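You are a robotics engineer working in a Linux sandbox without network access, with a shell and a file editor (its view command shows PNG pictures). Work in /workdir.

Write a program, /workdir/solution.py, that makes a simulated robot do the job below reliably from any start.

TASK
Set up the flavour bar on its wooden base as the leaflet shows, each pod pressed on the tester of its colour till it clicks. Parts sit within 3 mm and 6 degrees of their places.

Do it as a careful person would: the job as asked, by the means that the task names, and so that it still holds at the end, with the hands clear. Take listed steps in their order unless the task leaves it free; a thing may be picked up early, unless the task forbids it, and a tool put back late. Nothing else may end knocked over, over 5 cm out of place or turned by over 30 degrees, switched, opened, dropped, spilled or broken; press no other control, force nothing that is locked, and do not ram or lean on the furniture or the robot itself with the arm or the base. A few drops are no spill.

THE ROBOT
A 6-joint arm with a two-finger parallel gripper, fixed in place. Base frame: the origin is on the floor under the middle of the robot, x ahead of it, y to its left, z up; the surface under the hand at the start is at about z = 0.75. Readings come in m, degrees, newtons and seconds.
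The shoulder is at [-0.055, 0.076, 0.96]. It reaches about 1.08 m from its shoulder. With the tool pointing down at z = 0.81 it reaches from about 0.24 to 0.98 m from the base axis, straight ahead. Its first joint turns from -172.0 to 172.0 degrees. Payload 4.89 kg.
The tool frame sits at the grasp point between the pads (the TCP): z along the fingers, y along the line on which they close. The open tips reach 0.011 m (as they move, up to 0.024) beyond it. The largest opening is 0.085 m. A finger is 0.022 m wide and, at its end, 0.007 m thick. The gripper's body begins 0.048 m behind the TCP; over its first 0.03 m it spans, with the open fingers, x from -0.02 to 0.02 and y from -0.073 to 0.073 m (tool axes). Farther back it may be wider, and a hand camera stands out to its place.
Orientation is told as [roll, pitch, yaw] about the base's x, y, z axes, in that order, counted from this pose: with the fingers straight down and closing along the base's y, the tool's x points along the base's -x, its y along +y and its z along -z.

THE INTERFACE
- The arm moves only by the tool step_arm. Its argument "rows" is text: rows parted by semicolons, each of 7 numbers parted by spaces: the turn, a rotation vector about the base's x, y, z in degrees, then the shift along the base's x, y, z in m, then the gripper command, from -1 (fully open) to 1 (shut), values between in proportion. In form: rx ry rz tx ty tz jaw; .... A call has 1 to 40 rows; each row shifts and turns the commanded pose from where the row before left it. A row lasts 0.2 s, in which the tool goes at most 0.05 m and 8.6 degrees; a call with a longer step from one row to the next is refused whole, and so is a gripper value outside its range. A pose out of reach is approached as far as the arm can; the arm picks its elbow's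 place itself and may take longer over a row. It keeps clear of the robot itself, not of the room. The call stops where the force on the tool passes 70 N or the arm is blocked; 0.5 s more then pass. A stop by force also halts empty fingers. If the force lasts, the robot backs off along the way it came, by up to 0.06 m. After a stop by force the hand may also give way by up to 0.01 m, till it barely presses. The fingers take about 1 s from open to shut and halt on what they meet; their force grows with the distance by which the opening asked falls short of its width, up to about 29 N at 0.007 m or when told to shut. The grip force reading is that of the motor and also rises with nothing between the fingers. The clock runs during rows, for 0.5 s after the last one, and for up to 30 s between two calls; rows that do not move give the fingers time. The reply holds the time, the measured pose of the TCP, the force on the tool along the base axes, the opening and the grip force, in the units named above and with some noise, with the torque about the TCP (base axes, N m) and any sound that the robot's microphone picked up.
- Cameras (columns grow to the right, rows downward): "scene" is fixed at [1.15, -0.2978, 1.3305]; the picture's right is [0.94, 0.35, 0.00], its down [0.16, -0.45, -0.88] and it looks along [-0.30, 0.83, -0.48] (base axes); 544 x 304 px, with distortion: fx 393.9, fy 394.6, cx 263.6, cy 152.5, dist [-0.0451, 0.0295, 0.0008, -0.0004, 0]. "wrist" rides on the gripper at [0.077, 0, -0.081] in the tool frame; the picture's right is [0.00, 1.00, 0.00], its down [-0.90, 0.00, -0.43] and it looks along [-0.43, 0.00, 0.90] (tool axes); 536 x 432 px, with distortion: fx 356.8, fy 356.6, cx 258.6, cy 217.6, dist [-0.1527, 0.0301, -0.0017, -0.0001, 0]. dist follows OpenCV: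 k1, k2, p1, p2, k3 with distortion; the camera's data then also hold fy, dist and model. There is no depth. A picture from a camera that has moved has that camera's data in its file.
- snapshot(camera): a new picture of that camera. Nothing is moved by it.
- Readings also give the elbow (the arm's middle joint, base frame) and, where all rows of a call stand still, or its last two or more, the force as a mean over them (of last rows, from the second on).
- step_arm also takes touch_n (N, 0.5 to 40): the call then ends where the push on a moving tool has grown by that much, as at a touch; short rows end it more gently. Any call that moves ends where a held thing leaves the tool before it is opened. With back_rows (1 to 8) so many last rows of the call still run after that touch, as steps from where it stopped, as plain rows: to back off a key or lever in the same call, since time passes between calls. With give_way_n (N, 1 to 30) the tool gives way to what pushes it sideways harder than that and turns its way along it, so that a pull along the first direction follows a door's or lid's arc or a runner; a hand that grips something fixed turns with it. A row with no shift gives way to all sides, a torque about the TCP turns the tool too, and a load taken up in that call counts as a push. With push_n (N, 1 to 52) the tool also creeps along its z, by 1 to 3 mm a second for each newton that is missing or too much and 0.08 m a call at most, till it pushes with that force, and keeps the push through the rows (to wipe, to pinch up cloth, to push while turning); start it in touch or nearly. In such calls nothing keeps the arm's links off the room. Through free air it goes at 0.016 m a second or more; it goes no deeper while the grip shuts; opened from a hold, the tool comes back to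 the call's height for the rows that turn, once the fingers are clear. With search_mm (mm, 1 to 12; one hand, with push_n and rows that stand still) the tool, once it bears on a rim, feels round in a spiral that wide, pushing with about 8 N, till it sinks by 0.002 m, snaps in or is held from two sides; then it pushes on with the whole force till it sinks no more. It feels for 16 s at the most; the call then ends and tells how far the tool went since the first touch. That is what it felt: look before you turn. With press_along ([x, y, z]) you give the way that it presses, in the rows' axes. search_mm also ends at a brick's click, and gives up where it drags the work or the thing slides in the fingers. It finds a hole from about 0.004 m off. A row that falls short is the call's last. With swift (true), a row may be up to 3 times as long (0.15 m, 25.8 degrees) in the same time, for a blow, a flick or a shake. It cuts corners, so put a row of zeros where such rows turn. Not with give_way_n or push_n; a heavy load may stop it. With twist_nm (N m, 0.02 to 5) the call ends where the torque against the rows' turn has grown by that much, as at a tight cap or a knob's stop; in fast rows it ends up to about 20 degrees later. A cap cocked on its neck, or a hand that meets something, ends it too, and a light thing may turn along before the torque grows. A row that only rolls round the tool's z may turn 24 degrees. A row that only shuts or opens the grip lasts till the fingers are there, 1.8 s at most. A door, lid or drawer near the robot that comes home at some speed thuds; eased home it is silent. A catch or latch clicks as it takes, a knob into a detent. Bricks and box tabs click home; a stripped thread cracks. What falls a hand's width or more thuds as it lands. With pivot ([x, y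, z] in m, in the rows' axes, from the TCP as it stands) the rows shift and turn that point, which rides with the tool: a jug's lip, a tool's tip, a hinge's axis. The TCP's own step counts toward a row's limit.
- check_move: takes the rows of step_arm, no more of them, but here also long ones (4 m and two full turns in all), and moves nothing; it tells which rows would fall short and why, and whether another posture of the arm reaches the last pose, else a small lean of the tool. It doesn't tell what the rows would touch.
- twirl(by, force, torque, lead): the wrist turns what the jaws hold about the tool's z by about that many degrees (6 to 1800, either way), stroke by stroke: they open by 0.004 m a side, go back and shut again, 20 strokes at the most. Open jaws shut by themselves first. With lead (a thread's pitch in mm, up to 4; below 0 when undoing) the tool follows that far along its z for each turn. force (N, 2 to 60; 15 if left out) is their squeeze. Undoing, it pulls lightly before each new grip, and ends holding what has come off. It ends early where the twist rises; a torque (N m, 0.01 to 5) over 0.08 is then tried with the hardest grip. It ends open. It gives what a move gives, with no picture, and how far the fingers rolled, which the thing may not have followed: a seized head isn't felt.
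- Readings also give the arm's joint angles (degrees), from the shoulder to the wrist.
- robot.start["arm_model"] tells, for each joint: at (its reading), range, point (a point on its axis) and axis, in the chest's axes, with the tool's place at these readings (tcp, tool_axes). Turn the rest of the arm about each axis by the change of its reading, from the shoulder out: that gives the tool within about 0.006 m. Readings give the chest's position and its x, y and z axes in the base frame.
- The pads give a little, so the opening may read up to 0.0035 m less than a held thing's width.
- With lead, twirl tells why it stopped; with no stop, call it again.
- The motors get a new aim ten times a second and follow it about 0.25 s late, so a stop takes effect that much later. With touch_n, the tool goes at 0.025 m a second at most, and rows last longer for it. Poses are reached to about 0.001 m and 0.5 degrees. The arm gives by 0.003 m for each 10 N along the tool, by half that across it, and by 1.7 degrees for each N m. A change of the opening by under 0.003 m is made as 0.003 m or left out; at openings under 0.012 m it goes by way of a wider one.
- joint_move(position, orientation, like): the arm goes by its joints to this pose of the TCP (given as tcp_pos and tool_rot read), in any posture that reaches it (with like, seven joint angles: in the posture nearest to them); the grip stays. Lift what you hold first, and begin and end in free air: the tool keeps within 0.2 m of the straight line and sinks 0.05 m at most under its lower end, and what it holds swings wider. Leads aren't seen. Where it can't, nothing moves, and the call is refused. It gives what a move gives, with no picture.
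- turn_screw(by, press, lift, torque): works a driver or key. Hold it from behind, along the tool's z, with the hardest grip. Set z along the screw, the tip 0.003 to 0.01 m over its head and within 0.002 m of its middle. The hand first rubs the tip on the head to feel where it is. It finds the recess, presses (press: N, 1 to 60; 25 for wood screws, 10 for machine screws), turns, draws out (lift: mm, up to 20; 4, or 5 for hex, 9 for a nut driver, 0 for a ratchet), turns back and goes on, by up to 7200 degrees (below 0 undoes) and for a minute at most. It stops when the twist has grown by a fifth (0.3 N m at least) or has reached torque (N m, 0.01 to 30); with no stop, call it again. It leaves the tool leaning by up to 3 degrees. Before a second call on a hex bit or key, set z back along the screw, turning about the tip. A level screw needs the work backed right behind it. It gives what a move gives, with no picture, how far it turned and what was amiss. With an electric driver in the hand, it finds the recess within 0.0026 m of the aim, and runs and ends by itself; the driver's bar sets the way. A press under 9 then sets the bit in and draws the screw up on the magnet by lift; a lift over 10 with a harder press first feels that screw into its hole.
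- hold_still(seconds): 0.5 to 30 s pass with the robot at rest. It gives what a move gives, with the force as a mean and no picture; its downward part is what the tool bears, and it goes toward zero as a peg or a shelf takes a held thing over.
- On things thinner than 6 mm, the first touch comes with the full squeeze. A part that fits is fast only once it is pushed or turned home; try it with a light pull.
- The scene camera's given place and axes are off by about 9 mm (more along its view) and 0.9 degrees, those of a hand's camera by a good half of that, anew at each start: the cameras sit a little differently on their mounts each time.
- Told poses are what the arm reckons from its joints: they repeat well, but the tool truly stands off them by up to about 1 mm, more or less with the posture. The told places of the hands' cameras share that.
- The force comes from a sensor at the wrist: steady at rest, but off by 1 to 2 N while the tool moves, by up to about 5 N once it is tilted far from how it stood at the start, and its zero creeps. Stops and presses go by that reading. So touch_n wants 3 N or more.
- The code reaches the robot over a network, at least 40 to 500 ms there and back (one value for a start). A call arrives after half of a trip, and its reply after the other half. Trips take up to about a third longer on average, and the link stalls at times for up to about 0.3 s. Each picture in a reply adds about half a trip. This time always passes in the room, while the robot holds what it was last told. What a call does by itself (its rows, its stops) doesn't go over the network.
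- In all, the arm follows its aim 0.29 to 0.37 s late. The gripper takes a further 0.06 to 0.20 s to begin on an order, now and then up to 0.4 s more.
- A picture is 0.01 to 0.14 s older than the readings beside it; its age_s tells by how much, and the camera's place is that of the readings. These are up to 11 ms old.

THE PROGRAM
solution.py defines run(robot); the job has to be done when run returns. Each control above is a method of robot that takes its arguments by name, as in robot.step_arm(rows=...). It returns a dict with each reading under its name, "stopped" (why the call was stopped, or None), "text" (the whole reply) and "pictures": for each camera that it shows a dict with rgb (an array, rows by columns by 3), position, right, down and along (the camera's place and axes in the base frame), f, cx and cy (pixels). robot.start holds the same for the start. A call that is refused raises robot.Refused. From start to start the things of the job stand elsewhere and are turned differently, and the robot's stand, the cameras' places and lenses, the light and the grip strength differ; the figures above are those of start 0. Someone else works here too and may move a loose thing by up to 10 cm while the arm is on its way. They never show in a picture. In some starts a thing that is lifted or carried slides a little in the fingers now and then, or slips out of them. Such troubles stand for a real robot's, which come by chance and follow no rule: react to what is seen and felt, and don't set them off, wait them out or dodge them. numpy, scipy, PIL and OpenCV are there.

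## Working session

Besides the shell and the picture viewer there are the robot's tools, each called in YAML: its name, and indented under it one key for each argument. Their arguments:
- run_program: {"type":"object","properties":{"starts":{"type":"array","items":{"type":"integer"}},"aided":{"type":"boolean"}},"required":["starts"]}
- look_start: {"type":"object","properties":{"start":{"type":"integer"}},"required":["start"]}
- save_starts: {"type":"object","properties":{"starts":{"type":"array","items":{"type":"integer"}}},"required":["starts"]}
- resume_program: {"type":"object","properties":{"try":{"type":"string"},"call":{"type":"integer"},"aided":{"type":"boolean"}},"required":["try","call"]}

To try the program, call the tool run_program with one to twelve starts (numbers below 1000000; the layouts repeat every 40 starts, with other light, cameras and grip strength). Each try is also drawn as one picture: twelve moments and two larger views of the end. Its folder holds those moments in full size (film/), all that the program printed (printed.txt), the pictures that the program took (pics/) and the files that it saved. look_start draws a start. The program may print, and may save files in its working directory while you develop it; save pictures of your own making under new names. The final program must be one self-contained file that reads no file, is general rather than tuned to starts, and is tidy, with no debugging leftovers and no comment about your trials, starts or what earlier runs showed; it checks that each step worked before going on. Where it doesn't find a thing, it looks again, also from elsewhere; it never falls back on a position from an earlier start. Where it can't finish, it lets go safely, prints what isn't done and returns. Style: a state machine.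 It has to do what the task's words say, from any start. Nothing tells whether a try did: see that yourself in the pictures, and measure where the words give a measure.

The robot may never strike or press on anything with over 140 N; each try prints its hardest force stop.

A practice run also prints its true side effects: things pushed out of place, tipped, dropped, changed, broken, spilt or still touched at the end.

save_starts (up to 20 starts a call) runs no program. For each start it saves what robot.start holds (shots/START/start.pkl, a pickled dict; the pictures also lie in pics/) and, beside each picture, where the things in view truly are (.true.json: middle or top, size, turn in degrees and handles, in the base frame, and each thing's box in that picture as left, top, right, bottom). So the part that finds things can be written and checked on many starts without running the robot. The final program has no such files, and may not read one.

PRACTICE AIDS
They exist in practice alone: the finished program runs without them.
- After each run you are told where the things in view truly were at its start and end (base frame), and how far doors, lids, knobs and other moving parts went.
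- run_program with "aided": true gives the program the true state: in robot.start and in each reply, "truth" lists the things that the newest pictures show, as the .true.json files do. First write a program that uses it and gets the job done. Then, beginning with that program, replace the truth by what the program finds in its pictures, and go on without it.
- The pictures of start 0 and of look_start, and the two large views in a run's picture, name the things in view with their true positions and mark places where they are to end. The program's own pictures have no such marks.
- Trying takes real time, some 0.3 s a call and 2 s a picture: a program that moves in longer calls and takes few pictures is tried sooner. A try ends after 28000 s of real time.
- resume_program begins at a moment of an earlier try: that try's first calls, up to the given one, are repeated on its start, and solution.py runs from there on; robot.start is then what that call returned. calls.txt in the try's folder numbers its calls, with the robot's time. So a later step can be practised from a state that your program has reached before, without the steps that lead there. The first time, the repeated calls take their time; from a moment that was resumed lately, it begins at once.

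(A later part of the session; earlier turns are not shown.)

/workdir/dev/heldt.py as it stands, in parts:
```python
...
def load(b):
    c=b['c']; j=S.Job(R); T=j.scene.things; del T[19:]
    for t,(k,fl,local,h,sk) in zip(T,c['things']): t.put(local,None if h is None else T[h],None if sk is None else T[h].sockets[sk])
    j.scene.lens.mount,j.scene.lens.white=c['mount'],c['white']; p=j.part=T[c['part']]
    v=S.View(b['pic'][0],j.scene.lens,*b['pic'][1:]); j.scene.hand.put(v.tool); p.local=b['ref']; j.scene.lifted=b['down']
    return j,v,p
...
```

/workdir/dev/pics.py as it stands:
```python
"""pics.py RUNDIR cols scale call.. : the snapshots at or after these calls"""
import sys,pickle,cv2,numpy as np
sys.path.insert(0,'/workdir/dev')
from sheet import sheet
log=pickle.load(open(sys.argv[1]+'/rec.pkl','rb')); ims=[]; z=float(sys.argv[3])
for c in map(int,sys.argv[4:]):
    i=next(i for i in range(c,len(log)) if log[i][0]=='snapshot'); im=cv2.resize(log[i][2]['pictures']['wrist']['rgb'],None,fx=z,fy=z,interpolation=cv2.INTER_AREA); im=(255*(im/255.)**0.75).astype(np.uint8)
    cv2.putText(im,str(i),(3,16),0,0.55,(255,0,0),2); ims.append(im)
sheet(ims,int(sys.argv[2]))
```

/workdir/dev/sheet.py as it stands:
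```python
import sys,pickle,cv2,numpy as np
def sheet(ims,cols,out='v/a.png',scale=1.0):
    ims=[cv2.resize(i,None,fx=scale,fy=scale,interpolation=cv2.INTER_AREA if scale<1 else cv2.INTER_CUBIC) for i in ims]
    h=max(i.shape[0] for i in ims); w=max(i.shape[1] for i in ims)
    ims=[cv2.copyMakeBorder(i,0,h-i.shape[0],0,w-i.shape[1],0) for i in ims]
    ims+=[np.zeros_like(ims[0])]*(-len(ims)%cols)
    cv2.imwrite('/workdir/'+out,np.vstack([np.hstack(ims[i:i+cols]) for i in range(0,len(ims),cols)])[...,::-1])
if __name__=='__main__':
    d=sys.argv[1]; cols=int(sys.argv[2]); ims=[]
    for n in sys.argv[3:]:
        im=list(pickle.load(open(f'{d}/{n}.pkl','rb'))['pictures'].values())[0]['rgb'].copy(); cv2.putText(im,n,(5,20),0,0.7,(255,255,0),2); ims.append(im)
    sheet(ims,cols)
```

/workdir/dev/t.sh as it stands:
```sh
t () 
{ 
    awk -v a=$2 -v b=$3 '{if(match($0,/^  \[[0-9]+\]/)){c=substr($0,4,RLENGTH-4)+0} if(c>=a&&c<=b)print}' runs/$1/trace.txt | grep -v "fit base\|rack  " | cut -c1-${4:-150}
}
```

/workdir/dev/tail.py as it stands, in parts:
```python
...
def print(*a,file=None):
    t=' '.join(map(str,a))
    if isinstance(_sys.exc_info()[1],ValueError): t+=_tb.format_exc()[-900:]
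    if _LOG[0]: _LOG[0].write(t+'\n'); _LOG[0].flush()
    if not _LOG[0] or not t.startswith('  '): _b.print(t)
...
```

View /workdir/v/a.png

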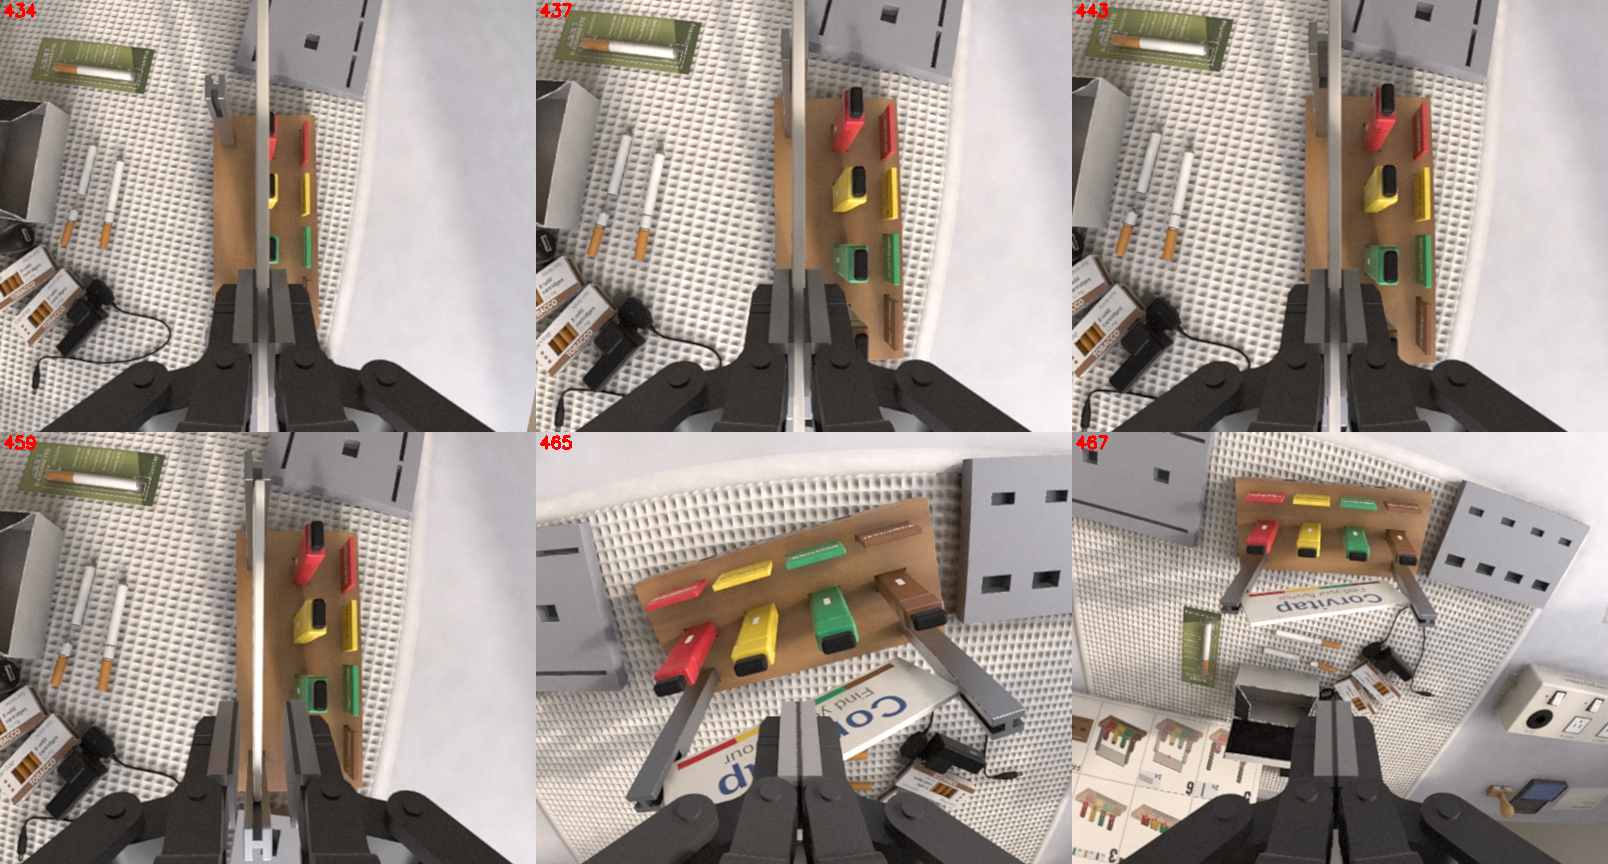

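```bash
cd /workdir && export OMP_NUM_THREADS=1; cat dev/held.py; cat dev/state.py; python3 - <<'E'
import pickle
log=pickle.load(open('runs/020_start8/rec.pkl','rb'))
for i in (428,434,437,443,459):
    r=log[i][2]
    if log[i][0]!='snapshot': print(i,log[i][0]); continue
    for t in r['truth']:
        if 'header' in str(t.get('name')) or 'post' in str(t.get('name')): print(i,{k:v for k,v in t.items() if k not in('box',)})
E
```

```text
"""held.py RUN:call .. : the held part as believed, over the picture at or after that call"""
import sys; sys.path[:0]=['/workdir','/workdir/dev']
from state import *
import sol as S,cv2
from sheet import sheet
def draw(v,p,txt,z=3):
    im=(255*np.clip(v.rgb/1.25,0,1)**0.7).astype(np.uint8); im=cv2.resize(im,None,fx=z,fy=z,interpolation=cv2.INTER_CUBIC)
    P=v.project(S.apply(p.pose,S.CORNERS*p.size/2)); Q=np.rint((P+0.5)*z-0.5).astype(int)
    for q,c in zip(Q,S.CORNERS):
        s=int(np.sign(q[0]-Q[:,0].mean())); cv2.line(im,(int(q[0]),int(q[1])),(int(q[0])+14*s,int(q[1])),(255,0,255) if c[2]>0 else (0,255,255),1)
    x=int(Q[:,0].mean()); im=im[150*z:380*z,x-70:x+70].copy(); cv2.putText(im,txt,(3,14),0,0.45,(0,0,255),1); return im
if __name__=='__main__':
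    ims=[]
    for a in sys.argv[1:]:
        r,c=a.split(':'); d='/workdir/runs/'+r
        for c in map(int,c.split(',')):
            st=[s for s in dump(d) if s['call']<=c][-1]; j=job(d,st); v=views(j,d,c,1)[0]; j.scene.hand.put(v.tool)
            ims.append(draw(v,j.part,'%s %d'%(r[9:],v.call)))
    sheet(ims,len(ims))
"""state(run,call): a Job of the present sol.py with the world as that run's own program knew it just before that call"""
from replay import *
import importlib.util,io,contextlib,os,numpy as np
def dump(d):
    f=d+'/states.pkl'
    if os.path.exists(f): return pickle.load(open(f,'rb'))
    src=open(d+'/solution.py').read(); inj='practice only: let go' in src
    S=type(sys)('own'); exec(src,S.__dict__); S._REPLAY[0]=True; R=Replay(d); out=[]
    if inj:
        import re
        drops=[(int(m[1])) for m in re.finditer(r'\[(\d+)\] CARRY [a-z ]+\n\s+## INJECTED',open(d+'/trace.txt').read())]
        def tr(s,legs):
            if R.i+1 in drops and sys._getframe(2).f_code.co_name=='carry':
                i=R.i+1
                while not (R.log[i][2].get('gripper_width',1)<0.001 and R.log[i][1]['rows'].count(';')==0): i+=1
                R.i=i+1; S._R[0].log+=R.log[len(S._R[0].log):i+2]; s.reply=R.log[i+1][2]; s.aim=s.pose; s.jaw=1
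            else: S._travel(s,legs)
        S.Arm.travel=tr
    def snap(j,name):
        T=j.scene.things
        out.append(dict(call=R.i+1,state=name,part=T.index(j.part) if j.part else None,aim=j.arm.aim.copy(),reply=j.arm.reply if R.i else None,mount=j.scene.lens.mount.copy(),white=j.scene.lens.white,
            things=[(t.kind,t.flavour,t.local,None if t.holder is None else T.index(t.holder),None if t.socket is None else t.holder.sockets.index(t.socket)) for t in T]))
    for n in S._STATES:
        if hasattr(S.Job,n): S._wrap(S.Job,n,lambda j,n=n:snap(j,n))
    with contextlib.redirect_stdout(io.StringIO()) as o:
        try: S.run(R)
        except Stop: pass
    if 'DIVERGED' in o.getvalue(): print(d,o.getvalue()[-200:])
    pickle.dump(out,open(f,'wb')); return out
_logs={}
def logof(d):
    if d not in _logs: _logs.clear(); _logs[d]=pickle.load(open(d+'/rec.pkl','rb'))
    return _logs[d]
def job(d,c):
    import sol as S
    class R: start=logof(d)[0][2]
    j=S.Job(R); T=j.scene.things; del T[19:]
    for t,(k,f,local,h,sk) in zip(T,c['things']): t.put(local,None if h is None else T[h],None if sk is None else T[h].sockets[sk])
    j.scene.lens.mount,j.scene.lens.white=c['mount'],c['white']; j.arm.aim=c['aim']; j.arm.reply=c['reply']; j.part=None if c['part'] is None else T[c['part']]
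    return j
def state(d,call,name=None): return job(d,next(c for c in dump(d) if c['call']>=call and name in(None,c['state'])))
def views(j,d,call,n):
    import sol as S
    from scipy.spatial.transform import Rotation as Rot
    log=logof(d); out=[]
    for i in [i for i in range(call,len(log)) if log[i][0]=='snapshot'][:n]:
        r=next(log[k][2] for k in range(i,0,-1) if log[k][0]!='snapshot'); T=S.shift(np.array(r['tcp_pos'])); T[:3,:3]=Rot.from_euler('xyz',r['tool_rot'],degrees=True).as_matrix()
        p=log[i][2]['pictures']['wrist']; v=S.View(p,j.scene.lens,T@S.DOWN_TOOL,max(0,r['gripper_width'])); v.raw=p['rgb']; v.call=i; t=log[i][2].get('truth'); v.truth=t['things'] if isinstance(t,dict) else t; out.append(v)
    return out
if __name__=='__main__':
    for d in sys.argv[1:]: print(d,len(dump(d)),dump(d)[-1]['call'])
428 {'name': 'grooved post', 'centre': [0.812, 0.537, 0.835], 'size': [0.018, 0.014, 0.155], 'yaw': -36.0, 'tilt': 0, 'foot_top_z': [0.758, 0.913]}
428 {'name': 'grooved post', 'centre': [0.669, 0.641, 0.835], 'size': [0.018, 0.014, 0.155], 'yaw': -36.0, 'tilt': 0, 'foot_top_z': [0.758, 0.913]}
428 {'name': 'header board', 'centre': [0.927, 0.397, 0.788], 'size': [0.17, 0.004, 0.06], 'yaw': -50.0, 'tilt': 0, 'foot_top_z': [0.758, 0.818]}
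434 {'name': 'grooved post', 'centre': [0.812, 0.537, 0.835], 'size': [0.018, 0.014, 0.155], 'yaw': -36.0, 'tilt': 0, 'foot_top_z': [0.758, 0.913]}
434 {'name': 'grooved post', 'centre': [0.669, 0.641, 0.835], 'size': [0.018, 0.014, 0.155], 'yaw': -36.0, 'tilt': 0, 'foot_top_z': [0.758, 0.913]}
434 {'name': 'header board', 'centre': [0.719, 0.568, 1.011], 'size': [0.17, 0.004, 0.06], 'yaw': -36.0, 'tilt': 4, 'foot_top_z': [0.975, 1.046]}
437 {'name': 'grooved post', 'centre': [0.812, 0.537, 0.835], 'size': [0.018, 0.014, 0.155], 'yaw': -36.0, 'tilt': 0, 'foot_top_z': [0.758, 0.913]}
437 {'name': 'grooved post', 'centre': [0.669, 0.641, 0.835], 'size': [0.018, 0.014, 0.155], 'yaw': -36.0, 'tilt': 0, 'foot_top_z': [0.758, 0.913]}
437 {'name': 'header board', 'centre': [0.742, 0.588, 0.941], 'size': [0.17, 0.004, 0.06], 'yaw': -36.0, 'tilt': 4, 'foot_top_z': [0.905, 0.977]}
443 {'name': 'grooved post', 'centre': [0.812, 0.537, 0.835], 'size': [0.018, 0.014, 0.155], 'yaw': -36.0, 'tilt': 0, 'foot_top_z': [0.758, 0.913]}
443 {'name': 'grooved post', 'centre': [0.668, 0.639, 0.836], 'size': [0.018, 0.014, 0.155], 'yaw': -36.0, 'tilt': 2, 'foot_top_z': [0.758, 0.913]}
443 {'name': 'header board', 'centre': [0.74, 0.584, 0.936], 'size': [0.17, 0.004, 0.06], 'yaw': -36.0, 'tilt': 6, 'foot_top_z': [0.898, 0.974]}
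459 {'name': 'grooved post', 'centre': [0.814, 0.535, 0.836], 'size': [0.018, 0.014, 0.155], 'yaw': -36.0, 'tilt': 3, 'foot_top_z': [0.758, 0.914]}
459 {'name': 'grooved post', 'centre': [0.666, 0.643, 0.836], 'size': [0.018, 0.014, 0.155], 'yaw': -36.0, 'tilt': 3, 'foot_top_z': [0.758, 0.914]}
459 {'name': 'header board', 'centre': [0.743, 0.587, 0.883], 'size': [0.17, 0.004, 0.06], 'yaw': -36.0, 'tilt': 22, 'foot_top_z': [0.823, 0.943]}
```

```bash
cd /workdir && cat src/p3a_vision.py
```

```text
# ------------------------------------------------------------------ vision

HUES = {"menthol": (210, 0.72), "cherry": (14, 0.8), "vanilla": (-80, 0.75),
        "tobacco": (-38, 0.33), "wood": (-54, 0.3)}  # direction and length of the chroma
GROOVES = [(x, 0.0, 0.0775, 0.007, 0.005) for x in (-0.0055, 0.0055)]
MARKS = {"plate": (1, 0.009), "tester": (1, 0.006), "post": (0, 0.058), "header": (1, -0.0235)}  # face, height

Edges = namedtuple("Edges", "points outward along looks weights")
Fit = namedtuple("Fit", "pose score count")


def ramp(x, low, high):
    return np.clip((x - low) / (high - low), 0, 1)


def chroma(rgb):
    logs = np.log(np.maximum(rgb, 0) + 0.05)
    return logs[..., 0] - logs[..., 1], logs[..., 2] - logs[..., 1]


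def likeness(rgb, look):
    """How much colours look like a material, from 0 to 1. The table top is (1, 1, 1)."""
    u, v = chroma(rgb)
    light = rgb.mean(-1)
    if look == "flavour":
        return np.max([likeness(rgb, f) for f in FLAVOURS], 0)
    if look in HUES:
        hue, length = HUES[look]
        off = abs((np.degrees(np.arctan2(v, u)) - hue + 180) % 360 - 180)
        return ramp(np.hypot(u, v), 0.3 * length, length) * ramp(off, 38, 16)
    if look == "black":
        return ramp(rgb.max(-1), 0.55, 0.28)
    neutral = ramp(np.hypot(u, v), 0.4, 0.2)
    if look in ("grey", "metal"):  # metal may mirror the lamps
        return neutral * np.maximum(ramp(light, 0.95, 0.72), 0.6 * (look == "metal")) * ramp(light, 0.1, 0.22)
    return neutral * ramp(light, 0.35, 0.7)


def contrast(a, b):
    """How much two colours differ, in all and in tint alone, and how bright they are."""
    scale = np.maximum(a, b).max(-1) + 0.1
    tint = np.hypot(*np.subtract(chroma(a), chroma(b)))
    return np.hypot(np.linalg.norm(a - b, axis=-1) / scale, 0.7 * tint), tint, scale


class Lens:
    """What stays the same from picture to picture: the camera's mount and its white."""

    def __init__(self):
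        self.mount = np.zeros(6)
        self.white = None


class View:
    """One picture, with its camera and the hand as it stood."""

    def __init__(self, picture, lens, tool, opening):
        self.lens, self.tool, self.opening = lens, tool, opening
        axes = np.array([picture[k] for k in ("right", "down", "along", "position")], float)
        self.told = rigid(np.vstack([axes.T, (0, 0, 0, 1)]))
        self.focal = np.array([picture["f"], picture.get("fy", picture["f"])])
        self.centre = np.array([picture["cx"], picture["cy"]])
        self.distortion = np.array(picture.get("dist", np.zeros(5)), float)
        raw = np.asarray(picture["rgb"], np.float32)
        self.shape = np.array(raw.shape[1::-1])
        pixels = raw[::4, ::4].reshape(-1, 3) + 1
        light = pixels.mean(1)
        bright = pixels[(light >= np.median(light)) & (pixels.max(1) < 254)]
        if lens.white is None:
            lens.white = np.median(bright / bright.mean(1, keepdims=True), 0)
        neutral = np.hypot(*chroma(pixels / lens.white / 150)) < 0.25
        level = np.percentile(light[neutral] if neutral.any() else light, 75)
        self.rgb = (raw / (lens.white * level)).astype(np.float32)
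        grain = np.sqrt(abs(cv2.cornerMinEigenVal(np.log(self.rgb.mean(-1) + 0.05), 5)))
        self.grain = cv2.GaussianBlur(grain, (0, 0), 1)
        self.smooth = ramp(cv2.erode(self.grain, np.ones((11, 11))), 0.05, 0.025)  # not amid the mat's weave

    @property
    def pose(self):
        return self.told @ twist(self.lens.mount)

    def project(self, points, camera=None):
        q = apply(inv(self.pose if camera is None else camera), points)
        xy = np.clip(q[..., :2] / np.maximum(q[..., 2:], 1e-3), -1.3, 1.3)
        x, y = xy[..., 0], xy[..., 1]
        k1, k2, p1, p2, k3 = self.distortion
        r2 = x * x + y * y
        radial = 1 + r2 * (k1 + r2 * (k2 + r2 * k3))
        bent = np.stack([x * radial + 2 * p1 * x * y + p2 * (r2 + 2 * x * x),
                         y * radial + 2 * p2 * x * y + p1 * (r2 + 2 * y * y)], -1)
        return bent * self.focal + self.centre

    def within(self, pixels, border=4):
        return ((pixels > border) & (pixels < self.shape - 1 - border)).all(-1)

    def sample(self, pixels, image=None):
        pixels = pixels.astype(np.float32)
        return cv2.remap(self.rgb if image is None else image, pixels[..., 0], pixels[..., 1],
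                         cv2.INTER_CUBIC, borderMode=cv2.BORDER_REPLICATE)

    def hand(self, grown=0.0012):
        """The fingers' boxes, a little larger than they are except between the pads."""
        return [(self.tool @ shift(0, np.sign(T[1, 3]) * grown, 0) @ T, half + grown)
                for T, half in hand_solids(self.opening)[:8]]

    def hidden(self, points, solids):
        """Which of the points lie behind one of the boxes."""
        T, half = stack(solids)
        if not len(T):
            return np.zeros(len(points), bool)
        start = np.einsum("pmi,mij->pmj", points[:, None] - T[:, :3, 3], T[:, :3, :3])
        ray = np.einsum("pi,mij->pmj", self.pose[:3, 3] - points, T[:, :3, :3]) + 1e-12
        a, b = (-half - start) / ray, (half - start) / ray
        enter, leave = np.minimum(a, b).max(-1), np.maximum(a, b).min(-1)
        return ((enter < leave) & (leave > 0) & (enter < 1)).any(1)

    def cover(self, solids):
        """The pixels that the boxes take up."""
        mask = np.zeros(self.shape[::-1], np.uint8)
        grid = np.array(list(itertools.product(np.linspace(-1, 1, 3), repeat=3)))
        for T, half in solids:
            points = apply(T, grid * half)
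            if apply(inv(self.pose), points)[:, 2].min() > 0.01:
                cv2.fillConvexPoly(mask, cv2.convexHull(np.rint(self.project(points)).astype(np.int32)), 1)
        return mask

    def ground(self, xs, ys, z, blind=None):
        """The picture laid out on a level plane, and where that is truly seen."""
        gx, gy = np.meshgrid(xs, ys)
        pixels = self.project(np.stack([gx, gy, np.full_like(gx, z)], -1))
        blind = self.cover(self.hand()) if blind is None else blind
        return self.sample(pixels), self.within(pixels, 1) & (self.sample(pixels, blind) == 0)


def outline(thing, things, eye, spacing):
    """Points on the thing's outline and on the rims of its open holes, in its own frame."""
    rows = []

    def add(middle, length, out, along, look, weight):
        n = int(np.clip(length / spacing, 1, 24))
        rows.extend((middle + ((k + 0.5) / n - 0.5) * length * along, out, along, look, weight * max(1, 4 / n))
                    for k in range(n))

    axes = np.eye(3)
    edge_on = thing.thin and thing.root.kind == "hand"  # then only its corners tell how it is held
    for b in thing.boxes:
        inner = b.size / 2 - b.radius
        for k, s, t in itertools.product(range(3), (-1, 1), (-1, 1)):
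            i, j = (k + 1) % 3, (k + 2) % 3
            corner = b.centre + s * inner[i] * axes[i] + t * inner[j] * axes[j]
            to_eye = eye - corner
            facing = np.array([s * to_eye[i], t * to_eye[j]]) / np.linalg.norm(to_eye)
            length = max(2 * inner[k] - 0.0015, 0.001)
            out = unit(np.cross(axes[k], to_eye))
            out = out * np.sign(out @ (s * axes[i] + t * axes[j]))
            if facing.prod() < 0:
                vague = (thing.kind in HOLDERS and corner[2] < b.centre[2]) or (edge_on and k != 1)
                add(corner + b.radius * out, length, out, axes[k], b.look, 0.3 if vague else 1.0)
            elif facing.min() > 0.15 and (b.size[k] < 0.005 or (b.look == "metal" and thing.holder is None)):
                add(corner, length, out, axes[k], "crease", 0.7)
    taken = [t.socket for t in things if t.holder is thing]
    holes = [(s.x, s.y, s.z) + s.mouth for s in thing.sockets
             if s not in taken and (s.z == 0 or s.kind == "pod")]
    for x, y, z, *size in holes + (GROOVES if thing.kind == "post" else []):
        for k, s in itertools.product((0, 1), (-1, 1)):
            rim = np.array([x, y, z]) + s * size[1 - k] / 2 * axes[1 - k]
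            if eye[2] - z > 0.25 * np.linalg.norm(eye - rim):
                near = (eye - rim)[1 - k] * s > 0
                weight = (1.0 if near else 0.6) * min(1.0, max(size[k] / spacing, 2) / 4)
                add(rim, size[k] - 0.002, s * axes[1 - k], axes[k], "hole", weight)
    return rows


def edges_of(view, thing, things):
    """The visible edge points of a thing and of all that rides on it, in the thing's frame."""
    eye = view.pose[:3, 3]
    present = [t for t in things if t.known]
    parts = [[] for _ in Edges._fields]
    for member in (t for t in present if t.rides_on(thing)):
        T = member.pose
        rows = outline(member, present, apply(inv(T), eye), 0.005 if member.kind in HOLDERS else 0.0025)
        if not rows:
            continue
        points, outward, along, looks, weights = (np.array(c) for c in zip(*rows))
        world = apply(T, points)
        beside = world + 0.001 * outward @ T[:3, :3].T
        others = [(P, half - 0.0003) for t in present if t is not member for P, half in t.solids()]
        own = [(P, half - 0.6 * b.radius - 0.0003) for (P, half), b in zip(member.solids(), member.boxes)]
        seen = (view.within(view.project(world)) & ~view.hidden(world, others + own)
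                & ~view.hidden(beside, view.hand() + others))
        rel = inv(thing.pose) @ T
        columns = (apply(rel, points), outward @ rel[:3, :3].T, along @ rel[:3, :3].T, looks,
                   weights * (1.0 if member is thing else 0.5))
        for part, column in zip(parts, columns):
            part.append(column[seen])
    return Edges(*(np.concatenate(p) for p in parts)) if parts[0] else None


class Profiles:
    """The picture across each predicted edge point: how edge-like it is at each offset."""

    STEP = 0.5

    def __init__(self, view, edges, T, reach):
        self.view, self.edges = view, edges
        world = apply(T, edges.points)
        self.pixels = view.project(world)
        tangent = unit(view.project(world + 1e-3 * edges.along @ T[:3, :3].T) - self.pixels)
        self.normals = np.c_[-tangent[:, 1], tangent[:, 0]]
        out = view.project(world + 1e-3 * edges.outward @ T[:3, :3].T) - self.pixels
        self.normals *= np.where((out * self.normals).sum(1) < 0, -1, 1)[:, None]
        steps = np.arange(-np.ceil(reach) - 2.5, np.ceil(reach) + 2.6, self.STEP)
        spots = self.pixels[:, None] + self.normals[:, None] * steps[:, None]
        colours = np.maximum(sum(view.sample(spots + k * tangent[:, None]) for k in (-1, 0, 1)) / 3, 0)
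        inner = (colours[:, :-10] + colours[:, 1:-9] + colours[:, 2:-8] + colours[:, 3:-7]) / 4
        outer = (colours[:, 10:] + colours[:, 9:-1] + colours[:, 8:-2] + colours[:, 7:-3]) / 4
        self.offsets = steps[5:-5]
        step, tint, scale = contrast(inner, outer)
        self.response = np.zeros_like(step)
        self.blends = np.zeros(len(step))  # how much the thing's own colour goes on beyond the edge
        for look in set(edges.looks):
            k = edges.looks == look
            strength, fitting = step[k], 1.0
            if look == "hole":
                strength = np.maximum((outer[k] - inner[k]).sum(-1), 0) / 1.7 / scale[k]
            elif look == "crease":
                fitting = ramp(tint[k], 0.8, 0.4)
            else:
                within, beyond = likeness(inner[k], look), likeness(outer[k], look)
                fitting = (0.08 + 0.92 * within) * (1 - 0.4 * beyond)
                if look in ("metal", "white"):
                    fitting *= 0.15 + 0.85 * np.clip(view.sample(spots[k, 5:-5], view.smooth), 0, 1)
                if look in ("grey", "metal", "white"):
                    self.blends[k] = np.minimum(within, beyond)[:, len(self.offsets) // 2]
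            self.response[k] = fitting * strength ** 2 / (strength ** 2 + 0.18 ** 2) * (0.8 + 0.2 * strength)
        self.slack = np.maximum(1.0, 0.0005 * view.focal[0] / np.linalg.norm(world - view.pose[:3, 3], axis=1))
        # Lenses blur in linear light, so that is where the true edge is steepest.
        linear = colours ** 2.2
        self.slope = np.linalg.norm((linear[:, 6:-4] - linear[:, 4:-6]) / (linear.mean(1, keepdims=True) + 0.02), axis=-1)

    def misfit(self, T, spots, camera=None):
        pixels = self.view.project(apply(T, self.edges.points), camera)
        return ((pixels - spots) * self.normals).sum(1)

    def locate(self, width):
        """The best edge near each point: its pixel, and how much to trust it."""
        rows = np.arange(len(self.pixels))
        peak = (self.response * np.exp(-0.5 * (self.offsets / width) ** 2)).argmax(1)
        index = np.arange(len(self.offsets))
        near = abs(index - peak[:, None]) <= 3
        j = np.clip((self.slope * near).argmax(1), 1, len(index) - 2)
        a, b, c = (self.slope[rows, j + k] for k in (-1, 0, 1))
        summit = (b >= a) & (b >= c)
        offset = self.offsets[j] + summit * self.STEP * (a - c) / (2 * (a - 2 * b + c) - 1e-9)
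        return self.pixels + self.normals * offset[:, None], self.response[rows, peak] * summit, offset


def fit(views, thing, things, spread, frame=None):
    """Fit a thing's pose to pictures. spread is how far off it may be, along and about frame's axes."""
    start, kept = thing.pose, thing.local
    frame = start if frame is None else frame
    spread = np.array(spread, float)
    random = np.random.default_rng(0)

    def posed(x):
        return frame @ twist(x * spread) @ inv(frame) @ start

    def profiles(x, reach):
        thing.pose = T = posed(x)
        found = [(v, edges_of(v, thing, things)) for v in views]
        thing.local = kept
        found = [Profiles(v, e, T, reach) for v, e in found if e is not None and len(e.points)]
        slopes = [np.stack([p.misfit(posed(x + 0.01 * d), p.pixels) / 0.01 for d in np.eye(6)], 1)
                  for p in found]
        return found, np.concatenate(slopes + [np.zeros((0, 6))])

    x = np.zeros(6)
    found, J = profiles(x, 1)
    if len(J) < 8:
        return Fit(start, 0.0, len(J))
    scatter = np.percentile(np.linalg.norm(J, axis=1), 90)
    for share in [s for s in (1.0, 0.35, 0.12) if s * scatter > 0.7]:
        found, J = profiles(x, min(3 * share * scatter, 45) + 2)
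        if len(J) < 8:
            break
        response = np.concatenate([p.response * p.edges.weights[:, None] for p in found]).astype(np.float32)
        blur = max(1.0, 0.35 * share * scatter)
        response = cv2.dilate(response, np.ones((1, 2 * int(blur) + 1), np.uint8))
        response = cv2.GaussianBlur(response, (0, 1), blur)
        steps = np.r_[np.zeros((1, 6)), random.normal(size=(2500, 6)) * share * 1.2]
        for narrow in (0.3, 0.1, None):
            index = np.rint(steps @ J.T / Profiles.STEP).astype(int) + response.shape[1] // 2
            scores = response[np.arange(len(J)), np.clip(index, 0, response.shape[1] - 1)].mean(1)
            steps = steps[np.argsort(-scores + 0.004 * ((x + steps) ** 2).sum(1))[:10]]
            if narrow:
                steps = np.r_[steps, np.repeat(steps, 80, 0) + random.normal(size=(800, 6)) * share * narrow]
        x = x + steps[0]
    for width in (2.0, 1.3, 1.0):
        found, J = profiles(x, 2 * width + 1)
        if len(J) < 8:
            return Fit(start, 0.0, len(J))
        trust, offset = (np.concatenate(c) for c in zip(*(p.locate(width)[1:] for p in found)))
        weights = np.concatenate([p.edges.weights for p in found])
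        step = np.zeros(6)
        for _ in range(8):
            w = weights * trust / (1 + ((offset - J @ step) / (0.6 * width)) ** 2) ** 2
            information = J.T @ (J * w[:, None]) + np.eye(6)
            step = np.linalg.solve(information, J.T @ (w * offset) - x)
        x = x + step
    slack, blends = (np.concatenate(c) for c in zip(*((p.slack, p.blends) for p in found)))
    agrees = ramp(trust, 0.07, 0.27) * ramp(abs(offset - J @ step) / slack, 1.6, 0.8)
    return Fit(posed(x), float(agrees @ weights / ((1 - 0.5 * blends * (1 - agrees)) @ weights)), len(J))


def colour_match(view, thing, things):
    """How well the thing's visible faces show their colours, from 0 to 1."""
    solids = [(P, half - 0.0003) for t in things if t.known for P, half in t.solids()] + view.hand()
    shown, seen = Counter(), Counter()
    for b in thing.boxes:
        eye = apply(inv(thing.pose), view.pose[:3, 3]) - b.centre
        points, weights = [], []
        for k, u, v in itertools.product(range(3), np.linspace(-0.85, 0.85, 7), np.linspace(-0.7, 0.7, 5)):
            points.append(b.centre + np.roll([np.sign(eye[k]), u, v], k) * b.size / 2)
            weights.append(b.size.prod() * max(0.0, abs(eye[k]) / b.size[k] - 0.5))
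        world = apply(thing.pose, points)
        pixels = view.project(world)
        visible = np.array(weights) * (view.within(pixels) & ~view.hidden(world, solids))
        shown[b.look] += likeness(view.sample(pixels[None])[0], b.look) @ visible
        seen[b.look] += visible.sum() + 0.1 * sum(weights)
    own, *others = (float(shown[look] / seen[look]) for look in seen)
    return own * min([1.0] + [0.4 + match for match in others])


def spill(view, thing):
    """How much of the thing's colour shows just outside its outline, from 0 to 1."""
    inside = view.cover(thing.solids())
    ring = cv2.dilate(inside, np.ones((13, 13))) > cv2.dilate(inside, np.ones((4, 4)))
    return float(likeness(view.rgb[ring], thing.boxes[0].look).mean()) if ring.any() else 0.0


def end_doubt(view, part, T):
    """For a flat part seen edge on: 0 if its rim runs evenly up to its outer corner and ends there, else up to 2."""
    corners = view.project(apply(T, np.array(list(itertools.product((-1, 1), (0,), (-1, 1)))) * part.size / 2))
    end, inner = corners[corners[:, 1].argsort()[:2]]
    if not view.within(end, 8):
        return 0.0
    steps = np.arange(-4, np.clip(0.6 * np.linalg.norm(inner - end), 4, 40), 2)[:, None]
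    colours = np.maximum(view.sample(end + steps * unit(inner - end) + [[(k, 0)] for k in (-1, 0, 1)]).mean(0), 0)
    jumps = contrast(colours[:-2], colours[2:])[0]
    return float(ramp(jumps[1], 0.15, 0.05) + ramp(jumps[3:].max(initial=0), 0.12, 0.25))


def calibrate(views, poses, base, things):
    """Find the camera's mount and the base's pose from views in which the base was fitted."""
    lens = views[0].lens
    cameras = [v.pose for v in views]
    for width in (1.5, 1.0):
        sightings = []
        for view, T in zip(views, poses):
            base.pose = T
            p = Profiles(view, edges_of(view, base, things), T, 4)
            spots, trust, _ = p.locate(width)
            sightings.append((p, spots, np.sqrt(trust * p.edges.weights)))
        start = base.pose
        scale = np.array([0.004] * 3 + [0.6] * 3 + [0.02] * 3 + [3.0] * 3)

        def residuals(x):
            T = start @ twist(x[6:] * scale[6:])
            mount = twist(x[:6] * scale[:6])
            rows = [p.misfit(T, spots, p.view.told @ mount) * w for p, spots, w in sightings]
            return np.concatenate(rows + [x, [(T[2, 3] - TABLE_Z - 0.0255) / 0.002]])

        x = least_squares(residuals, np.r_[lens.mount / scale[:6], np.zeros(6)]).x
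        x = least_squares(residuals, x, loss="soft_l1", f_scale=0.4).x
        lens.mount, base.pose = x[:6] * scale[:6], start @ twist(x[6:] * scale[6:])
        poses = [v.pose @ inv(camera) @ T for v, camera, T in zip(views, cameras, poses)]
        cameras = [v.pose for v in views]
    return poses


def template(holder, things, rest):
    """Where, seen from above, which material should and should not be: rows of (points, look, weight)."""
    top = holder.boxes[0]
    grid = np.array(list(itertools.product(np.linspace(-1, 1, 10), np.linspace(-1, 1, 10), [0])))
    border = grid[abs(grid).max(1) == 1]
    rows = [(grid * 0.4 * top.size + top.centre * (1, 1, 0), top.look, 1.0),
            (border * (top.size / 2 + 0.012) + top.centre * (1, 1, 0), top.look, -0.7)]
    riders = [t for t in things if t is not holder and t.known and t.rides_on(holder)]
    coloured = [t for t in riders if t.boxes[0].look in FLAVOURS + ("flavour",)]
    for t in coloured:
        points = [(x * t.size[0], 0, z * t.size[2]) for x in (-0.3, 0, 0.3) for z in (0, 0.2, 0.4)]
        rows.append((apply(inv(holder.pose) @ t.pose, points), t.boxes[0].look, 1.5 / max(len(coloured), 3)))
    empty = [s for s in holder.sockets if s.z == 0 and s not in [t.socket for t in riders]]
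    for s in empty:
        rows.append(([(s.x + x * s.mouth[0], s.y, 0) for x in (-0.3, 0, 0.3)], "hole", 1.2 / max(len(empty), 6)))
    return [(apply(rest, points), look, weight) for points, look, weight in rows]


def candidates(view, holder, things, rest, centre, radius, count=3):
    """The likeliest poses of the base or a rack near a point; rest is its pose at the origin, unturned."""
    cell = 0.003
    rows = template(holder, things, rest)
    pad = int(max(np.linalg.norm(p[:, :2], axis=1).max() for p, _, _ in rows) / cell) + 2
    n = 2 * int(radius / cell) + 1
    ticks = (np.arange(n + 2 * pad) - pad - n // 2) * cell
    blind = view.cover(view.hand() + [s for t in things if t.known and not t.rides_on(holder) for s in t.solids()])
    planes, maps = {}, {}

    def layer(look, level):
        if level not in planes:
            planes[level] = view.ground(centre[0] + ticks, centre[1] + ticks, level * 0.004, blind)
        if (look, level) not in maps:
            rgb, seen = planes[level]
            if look == "hole":
                light = rgb.mean(-1)
                value = ramp(light / (cv2.morphologyEx(light, cv2.MORPH_CLOSE, np.ones((9, 9))) + 0.02), 0.85, 0.5)
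            else:
                value = likeness(rgb, look)
            maps[look, level] = cv2.GaussianBlur(np.where(seen, value, 0.25).astype(np.float32), (0, 0), 0.8)
        return maps[look, level]

    best, best_yaw = np.full((n, n), -9.0, np.float32), np.zeros((n, n))
    for yaw in range(0, 360, 4):
        total = np.zeros((n, n), np.float32)
        for points, look, weight in rows:
            for x, y, z in apply(turn("z", yaw), points):
                i, j = pad + int(round(y / cell)), pad + int(round(x / cell))
                total += np.float32(weight / len(points)) * layer(look, int(round(z / 0.004)))[i:i + n, j:j + n]
        best_yaw[total > best] = yaw
        best = np.maximum(best, total)
    found = []
    for _ in range(count):
        i, j = np.unravel_index(best.argmax(), best.shape)
        T = shift(centre[0] + ticks[pad + j], centre[1] + ticks[pad + i], 0) @ turn("z", best_yaw[i, j]) @ rest
        found.append((float(best[i, j]), T))
        cv2.circle(best, (int(j), int(i)), int(0.02 / cell), -9.0, -1)
    return found


def bare_spot(view, things, centre):
    """The point of plain table top near a point that has most room round it, and that room."""
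    cell = 0.002
    ticks = np.arange(-100, 101) * cell
    blind = view.cover(view.hand(0.004) + [s for t in things if t.known for s in t.solids()])
    rgb, seen = view.ground(centre[0] + ticks, centre[1] + ticks, TABLE_Z, blind)
    rgb = cv2.GaussianBlur(np.maximum(rgb, 0), (0, 0), 0.8)
    relief = cv2.morphologyEx(np.log(rgb.mean(-1) + 0.05), cv2.MORPH_GRADIENT, np.ones((3, 3)))
    plain = np.pad(seen & (likeness(rgb, "white") > 0.2) & (relief < 0.09), 1)
    room = cv2.distanceTransform(plain.astype(np.uint8), cv2.DIST_L2, 5)[1:-1, 1:-1] * cell
    i, j = np.unravel_index((np.minimum(room, 0.1) - 0.1 * np.hypot(ticks, ticks[:, None])).argmax(), room.shape)
    return np.array([centre[0] + ticks[j], centre[1] + ticks[i], TABLE_Z]), float(room[i, j])
```

```bash
cd /workdir && . dev/t.sh; t 020_start21 69 104 | cut -c1-130; grep -n "^[a-z]" runs/020_start21/trace.txt | cut -c1-90 | awk -F: '{k=$2":"$3; c[k]++; if(c[k]==1)o[++n]=k} END{for(i=1;i<=n;i++)print c[o[i]],o[i]}'
```

```text
  [69] CARRY tobacco plate
       fit tobacco plate  0.27 n41 [-0. -0. -0.  0. -0. -0.]
       fit tobacco plate  0.30 n43 [ 0.2 -0.   1.5 -0.  -0.6 -0. ]
       fit tobacco plate  0.46 n43 [-0.1 -0.1 -0.9  0.  -0.7 -0. ]
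       fit tobacco plate  0.26 n43 [-0.1 -0.  -0.3 -0.   0.1 -0. ]
       fit tobacco plate  0.37 n45 [ 0.  -0.1  0.3  0.   0.3 -0. ]
       fit tobacco plate  0.59 n39 [-2.6 -0.1  1.6 -0.  -3.1 -0. ]
  [71] AIM tobacco plate
       feel 4.0 False left 0.4 short 23.0 of 12.0 F [-0.1, -1.3, 0.5]
       fit tobacco plate  0.48 n39 [-0.1  0.  -0.  -0.  -0.   0. ]
       fit tobacco plate  0.71 n39 [ 0.1  0.   0.1 -0.   0.2  0. ]
       fit tobacco plate  0.55 n41 [-0.2  0.  -0.9 -0.  -1.6  0. ]
       fit tobacco plate  0.65 n40 [-0.1 -0.  -0.7  0.  -0.6 -0. ]
       fit tobacco plate  0.65 n36 [ 0.1  0.   0.9 -0.   0.9  0. ]
       fit tobacco plate  0.75 n43 [ 3.5 -0.1 -2.1  0.   2.2 -0. ]
       fit tobacco plate  0.39 n39 [ 0.1 -0.1  0.   0.  -0.  -0. ]
       fit tobacco plate  0.69 n41 [ 0.3 -0.1  1.2  0.   2.  -0. ]
       fit tobacco plate  0.54 n41 [ 0.1 -0.1  0.2  0.   0.4 -0. ]
       fit tobacco plate  0.67 n40 [ 0.2 -0.1  1.7  0.   1.4 -0. ]
       fit tobacco plate  0.68 n38 [-0.  -0.1 -0.1  0.   0.2 -0. ]
       fit tobacco plate  0.74 n41 [ 1.5 -0.1  2.7  0.   0.4 -0. ]
       fit tobacco plate  0.39 n41 [ 0.  -0.2  0.   0.  -0.  -0. ]
       fit tobacco plate  0.68 n41 [ 0.2 -0.2  1.1  0.   1.  -0. ]
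       fit tobacco plate  0.38 n41 [ 0.1 -0.3  0.3  0.   0.6 -0. ]
       fit tobacco plate  0.58 n40 [-0.2 -0.2 -1.4  0.  -1.4 -0. ]
       fit tobacco plate  0.61 n38 [ 0.2 -0.2  1.2  0.   1.3 -0. ]
       fit tobacco plate  0.69 n39 [-1.4 -0.2  3.3  0.   3.9 -0. ]
       fit tobacco plate  0.52 n41 [ 0.  -0.2  0.   0.   0.  -0. ]
       fit tobacco plate  0.64 n41 [ 0.2 -0.1  1.4  0.   1.8 -0. ]
       fit tobacco plate  0.59 n43 [ 0.2 -0.1  1.3  0.   1.2 -0. ]
       fit tobacco plate  0.64 n40 [-0.  -0.2 -0.1  0.   0.3 -0. ]
       fit tobacco plate  0.68 n40 [-0.  -0.2 -0.1  0.   0.2 -0. ]
       fit tobacco plate  0.65 n39 [-2.1 -0.2 -1.3  0.  -0.9 -0. ]
  [80] SOUND tobacco plate
       feel 4.0 False left 0.6 short 1.4 of 12.0 F [-0.1, -1.6, -0.5]
  [83] INSERT tobacco plate
       feel 4.0 True left 3.6 short -2.4 of 12.0 F [-0.3, -1.4, 0.4]
  [85] RELEASE tobacco plate
  [87] CHECK tobacco plate
       fit tobacco plate  0.38 n56 [ 0.   0.1 -0.   0.2  0.   0.1]
  [88] LOCATE tobacco plate
       fit tobacco plate  0.48 n37 [ 0.2 -0.6 -4.5  0.8  0.2  0.1]
       fit tobacco plate  0.33 n41 [-0.  -0.  -0.1  0.2 -0.1 -0.1]
       fit tobacco plate  0.31 n47 [-0.1  2.3  7.3 -3.3 -0.  -0.3]
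tobacco plate: it is not in its socket
  [94] RECOVER tobacco plate
  [95] LOCATE menthol plate
       fit menthol plate  0.89 n41 [ 0.   0.1 -0.1 -0.1  0.   0.1]
  [97] CHOOSE_GRASP menthol plate
       plan cost 1.9 w4 open16 tilt 0/0 lean 0.0 at [-11.9   0.   26.5] goal base 
  [97] APPROACH menthol plate
       fit menthol plate  0.88 n56 [ 0.   0.  -0.  -0.   0.3 -0.2]
  [100] GRASP menthol plate
       feel 5.0 False left 0.7  F [0.2, -0.4, 0.3]
       grip 4.0
     ## INJECTED SLIDE menthol plate 11 4
  [104] CARRY menthol plate
       fit menthol plate  0.00 n3 [0. 0. 0. 0. 0. 0.]
       fit menthol plate  0.00 n5 [ 0. -0.  0.  0. -0. -0.]
       fit menthol plate  0.36 n9 [-0.1  0.2 -0.4 -0.  -0.2  0. ]
       fit menthol plate  0.70 n14 [-0.7  0.3 -3.9 -0.   4.3  0. ]
       fit menthol plate  0.73 n17 [-0.4  0.2 -1.2 -0.  -3.1  0. ]
       fit menthol plate  0.00 n3 [-0. -0. -0.  0.  0.  0.]
1 tobacco plate: it does not go in
1 tobacco plate: it is not in its socket
1 vanilla plate: it sticks on the way in
7 tobacco plate: it is not where it was seen
2 tobacco plate: it is not to be seen
5 post: it is not in its socket
4 post: it is not where it was seen
2 post: it is not to be seen
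1 calls 972 pics 343 cpu 801 clock 2232.7:
```

```bash
cd /workdir && awk '/LOCATE post/{f++} f>=2' runs/020_start21/trace.txt | head -60 | cut -c1-130
```

```text
  [719] LOCATE post
       fit plate rack     0.90 n238 [ 0.  -0.   0.5 -0.   0.1 -0. ]
       fit post           0.90 n40 [ 0.2  0.  -0.  -0.   0.  -0. ]
  [721] CHOOSE_GRASP post
       plan cost 0.3 w18 open30 tilt 10/10 lean 0.0 at [ 0.  -2.2 71.7] goal base flip
  [721] APPROACH post
       fit plate rack     0.81 n278 [ 0.1 -0.2  0.3 -0.   0.1  0. ]
       fit post           0.82 n70 [ 0.1 -0.   0.  -0.1  0.1  0. ]
  [724] GRASP post
       feel 5.0 False left 0.7  F [-0.6, -0.3, -1.1]
       grip 18.2
  [728] CARRY post
       fit post           0.96 n58 [ 0.3  0.4  0.1  0.1 -0.  -0. ]
       fit post           0.95 n58 [-0.2  0.4 -1.5  0.1  0.1 -0. ]
       fit post           0.96 n58 [-0.8  0.4 -7.   0.1  0.3 -0. ]
       fit post           0.78 n62 [-0.2  0.2 -2.9 -0.  -1.5 -0. ]
       fit post           0.70 n64 [ 0.1  0.2 -0.7 -0.1 -2.7  0. ]
       fit post           0.96 n58 [-0.2  0.4  0.6  0.1  0.1 -0. ]
       fit base           0.78 n411 [-0.1 -0.1 -0.2 -0.   0.1 -0.1]
  [730] AIM post
       feel 4.0 False left 0.4 short 30.3 of 19.0 F [-0.3, -0.4, -1.5]
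       fit post           0.89 n59 [ 0.   0.2  0.1 -0.1  0.1  0. ]
       fit post           0.93 n59 [-0.4  0.2 -1.5 -0.   0.2  0. ]
       fit post           0.96 n59 [-1.   0.2 -7.  -0.   0.4  0. ]
       fit post           0.80 n62 [-0.5  0.2 -2.9  0.1 -1.4  0. ]
       fit post           0.73 n57 [-0.2  0.1 -0.   0.  -1.8  0. ]
       fit post           0.97 n59 [-1.6  0.1  1.8 -0.   0.6  0. ]
       fit base           0.79 n340 [-0.2 -0.1 -0.1  0.  -0.   0. ]
  [733] INSERT post
       feel 4.0 True left 6.5 short 0.5 of 19.0 F [-1.1, -0.3, -0.5]
  [735] RELEASE post
  [737] CHECK post
       fit base           0.79 n440 [-0.1  0.1 -0.  -0.  -0.1  0. ]
       fit post           0.94 n68 [-0.1  0.3 -2.  -0.4  0.1  0.2]
  [738] JUDGE post
  [738] SEARCH post
       fit plate rack     0.91 n224 [ 0.2  0.   0.  -0.  -0.   0.1]
       seek post True [967.9 249.4 846. ] up [-1.5  0.4  9.9] None
  [744] INSPECT post
       measure post 2 views 0.48/1.10 [967.3 250.8 858.4] up [-0.5  1.5  9.9]
       measure post 3 views 0.47/1.15 [967.1 252.1 870.4] up [-0.2  1.6  9.9]
       seek post True [967.3 252.2 870.6] up [-0.2  1.6  9.9] None
       measure post 3 views 0.46/1.14 [967.5 252.4 871.1] up [-0.3  1.6  9.9]
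post: it is not where it was seen
  [750] RECOVER post
  [751] SEARCH post
       fit plate rack     0.92 n224 [-0.5 -0.2 -0.1 -0.  -0.  -0. ]
       seek post False
       fit tester rack    0.91 n182 [ 0.1  0.3  0.6 -0.   0.  -0.1]
       fit base           0.77 n156 [-0.2  0.   0.1  0.  -0.   0. ]
       seek post False
       fit plate rack     0.93 n223 [ 0.7  0.   0.1 -0.  -0.  -0.1]
       seek post False
       fit tester rack    0.85 n141 [-0.3 -0.2  0.2 -0.  -0.   0.1]
       fit plate rack     0.94 n153 [-0.3 -0.  -0.1 -0.   0.   0.2]
       fit base           0.76 n488 [ 0.8  0.2  0.3 -0.  -0.   0.1]
       seek post True [977.2 246.4 830. ] up [ 0.4 -0.3 10. ] plate rack
  [775] LOCATE post
       fit plate rack     0.89 n215 [-0.   0.2  0.2 -0.  -0.  -0.1]
       fit post           0.30 n26 [-0.   0.  -0.  -0.1 -0.1  0. ]
```

```bash
cd /workdir && export OMP_NUM_THREADS=1; grep -n "LOCATE post" runs/020_start21/trace.txt | head -2; awk '/LOCATE post/{f++} f==1' runs/020_start21/trace.txt | head -12 | cut -c1-130;  python3 dev/pics.py runs/020_start21 3 1.0 87 91 93 712 714 716; python3 - <<'E'
import pickle
log=pickle.load(open('/workdir/runs/020_start21/rec.pkl','rb'))
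for i in range(1,len(log)):
    r=log[i][2]
    if log[i][0]!='snapshot' or not (80<i<95 or 705<i<722 or i<22): continue
    for t in r['truth']:
        if (80<i<95 and 'tobacco' in t['name'] and 'plate' in t['name']) or (i>700 or i>19 and i<22) and ('post' in t['name']): print(i,t['name'],t['centre'],t['yaw'],t['tilt'])
E
```

```text
855:  [712] LOCATE post
862:  [719] LOCATE post
  [712] LOCATE post
       fit plate rack     0.86 n260 [-0.5 -0.2  0.7 -0.   0.  -0.1]
       fit post           0.12 n40 [ 0.2 -0.  -0.   0.2  0.4  0. ]
       fit post           0.42 n66 [ 0.2 -0.1 -0.1  1.1  0.6  0.1]
       fit post           0.17 n66 [-0.   0.   0.  -0.1  0.1 -0. ]
post: it is not in its socket
  [718] RECOVER post
21 grooved post [0.917, 0.313, 0.834] -49.0 0
21 grooved post [0.976, 0.245, 0.834] -49.0 0
87 tobacco plate [0.864, 0.442, 0.794] -50.0 47
89 tobacco plate [0.864, 0.442, 0.794] -50.0 47
91 tobacco plate [0.864, 0.442, 0.794] -50.0 47
93 tobacco plate [0.864, 0.442, 0.794] -50.0 47
711 grooved post [0.919, 0.309, 0.834] -49.0 0
711 grooved post [0.972, 0.249, 0.835] -49.0 8
713 grooved post [0.919, 0.309, 0.834] -49.0 0
713 grooved post [0.972, 0.249, 0.835] -49.0 8
715 grooved post [0.919, 0.309, 0.834] -49.0 0
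715 grooved post [0.972, 0.249, 0.835] -49.0 8
717 grooved post [0.919, 0.309, 0.834] -49.0 0
717 grooved post [0.972, 0.249, 0.835] -49.0 8
720 grooved post [0.919, 0.309, 0.834] -49.0 0
720 grooved post [0.972, 0.249, 0.835] -49.0 8
```

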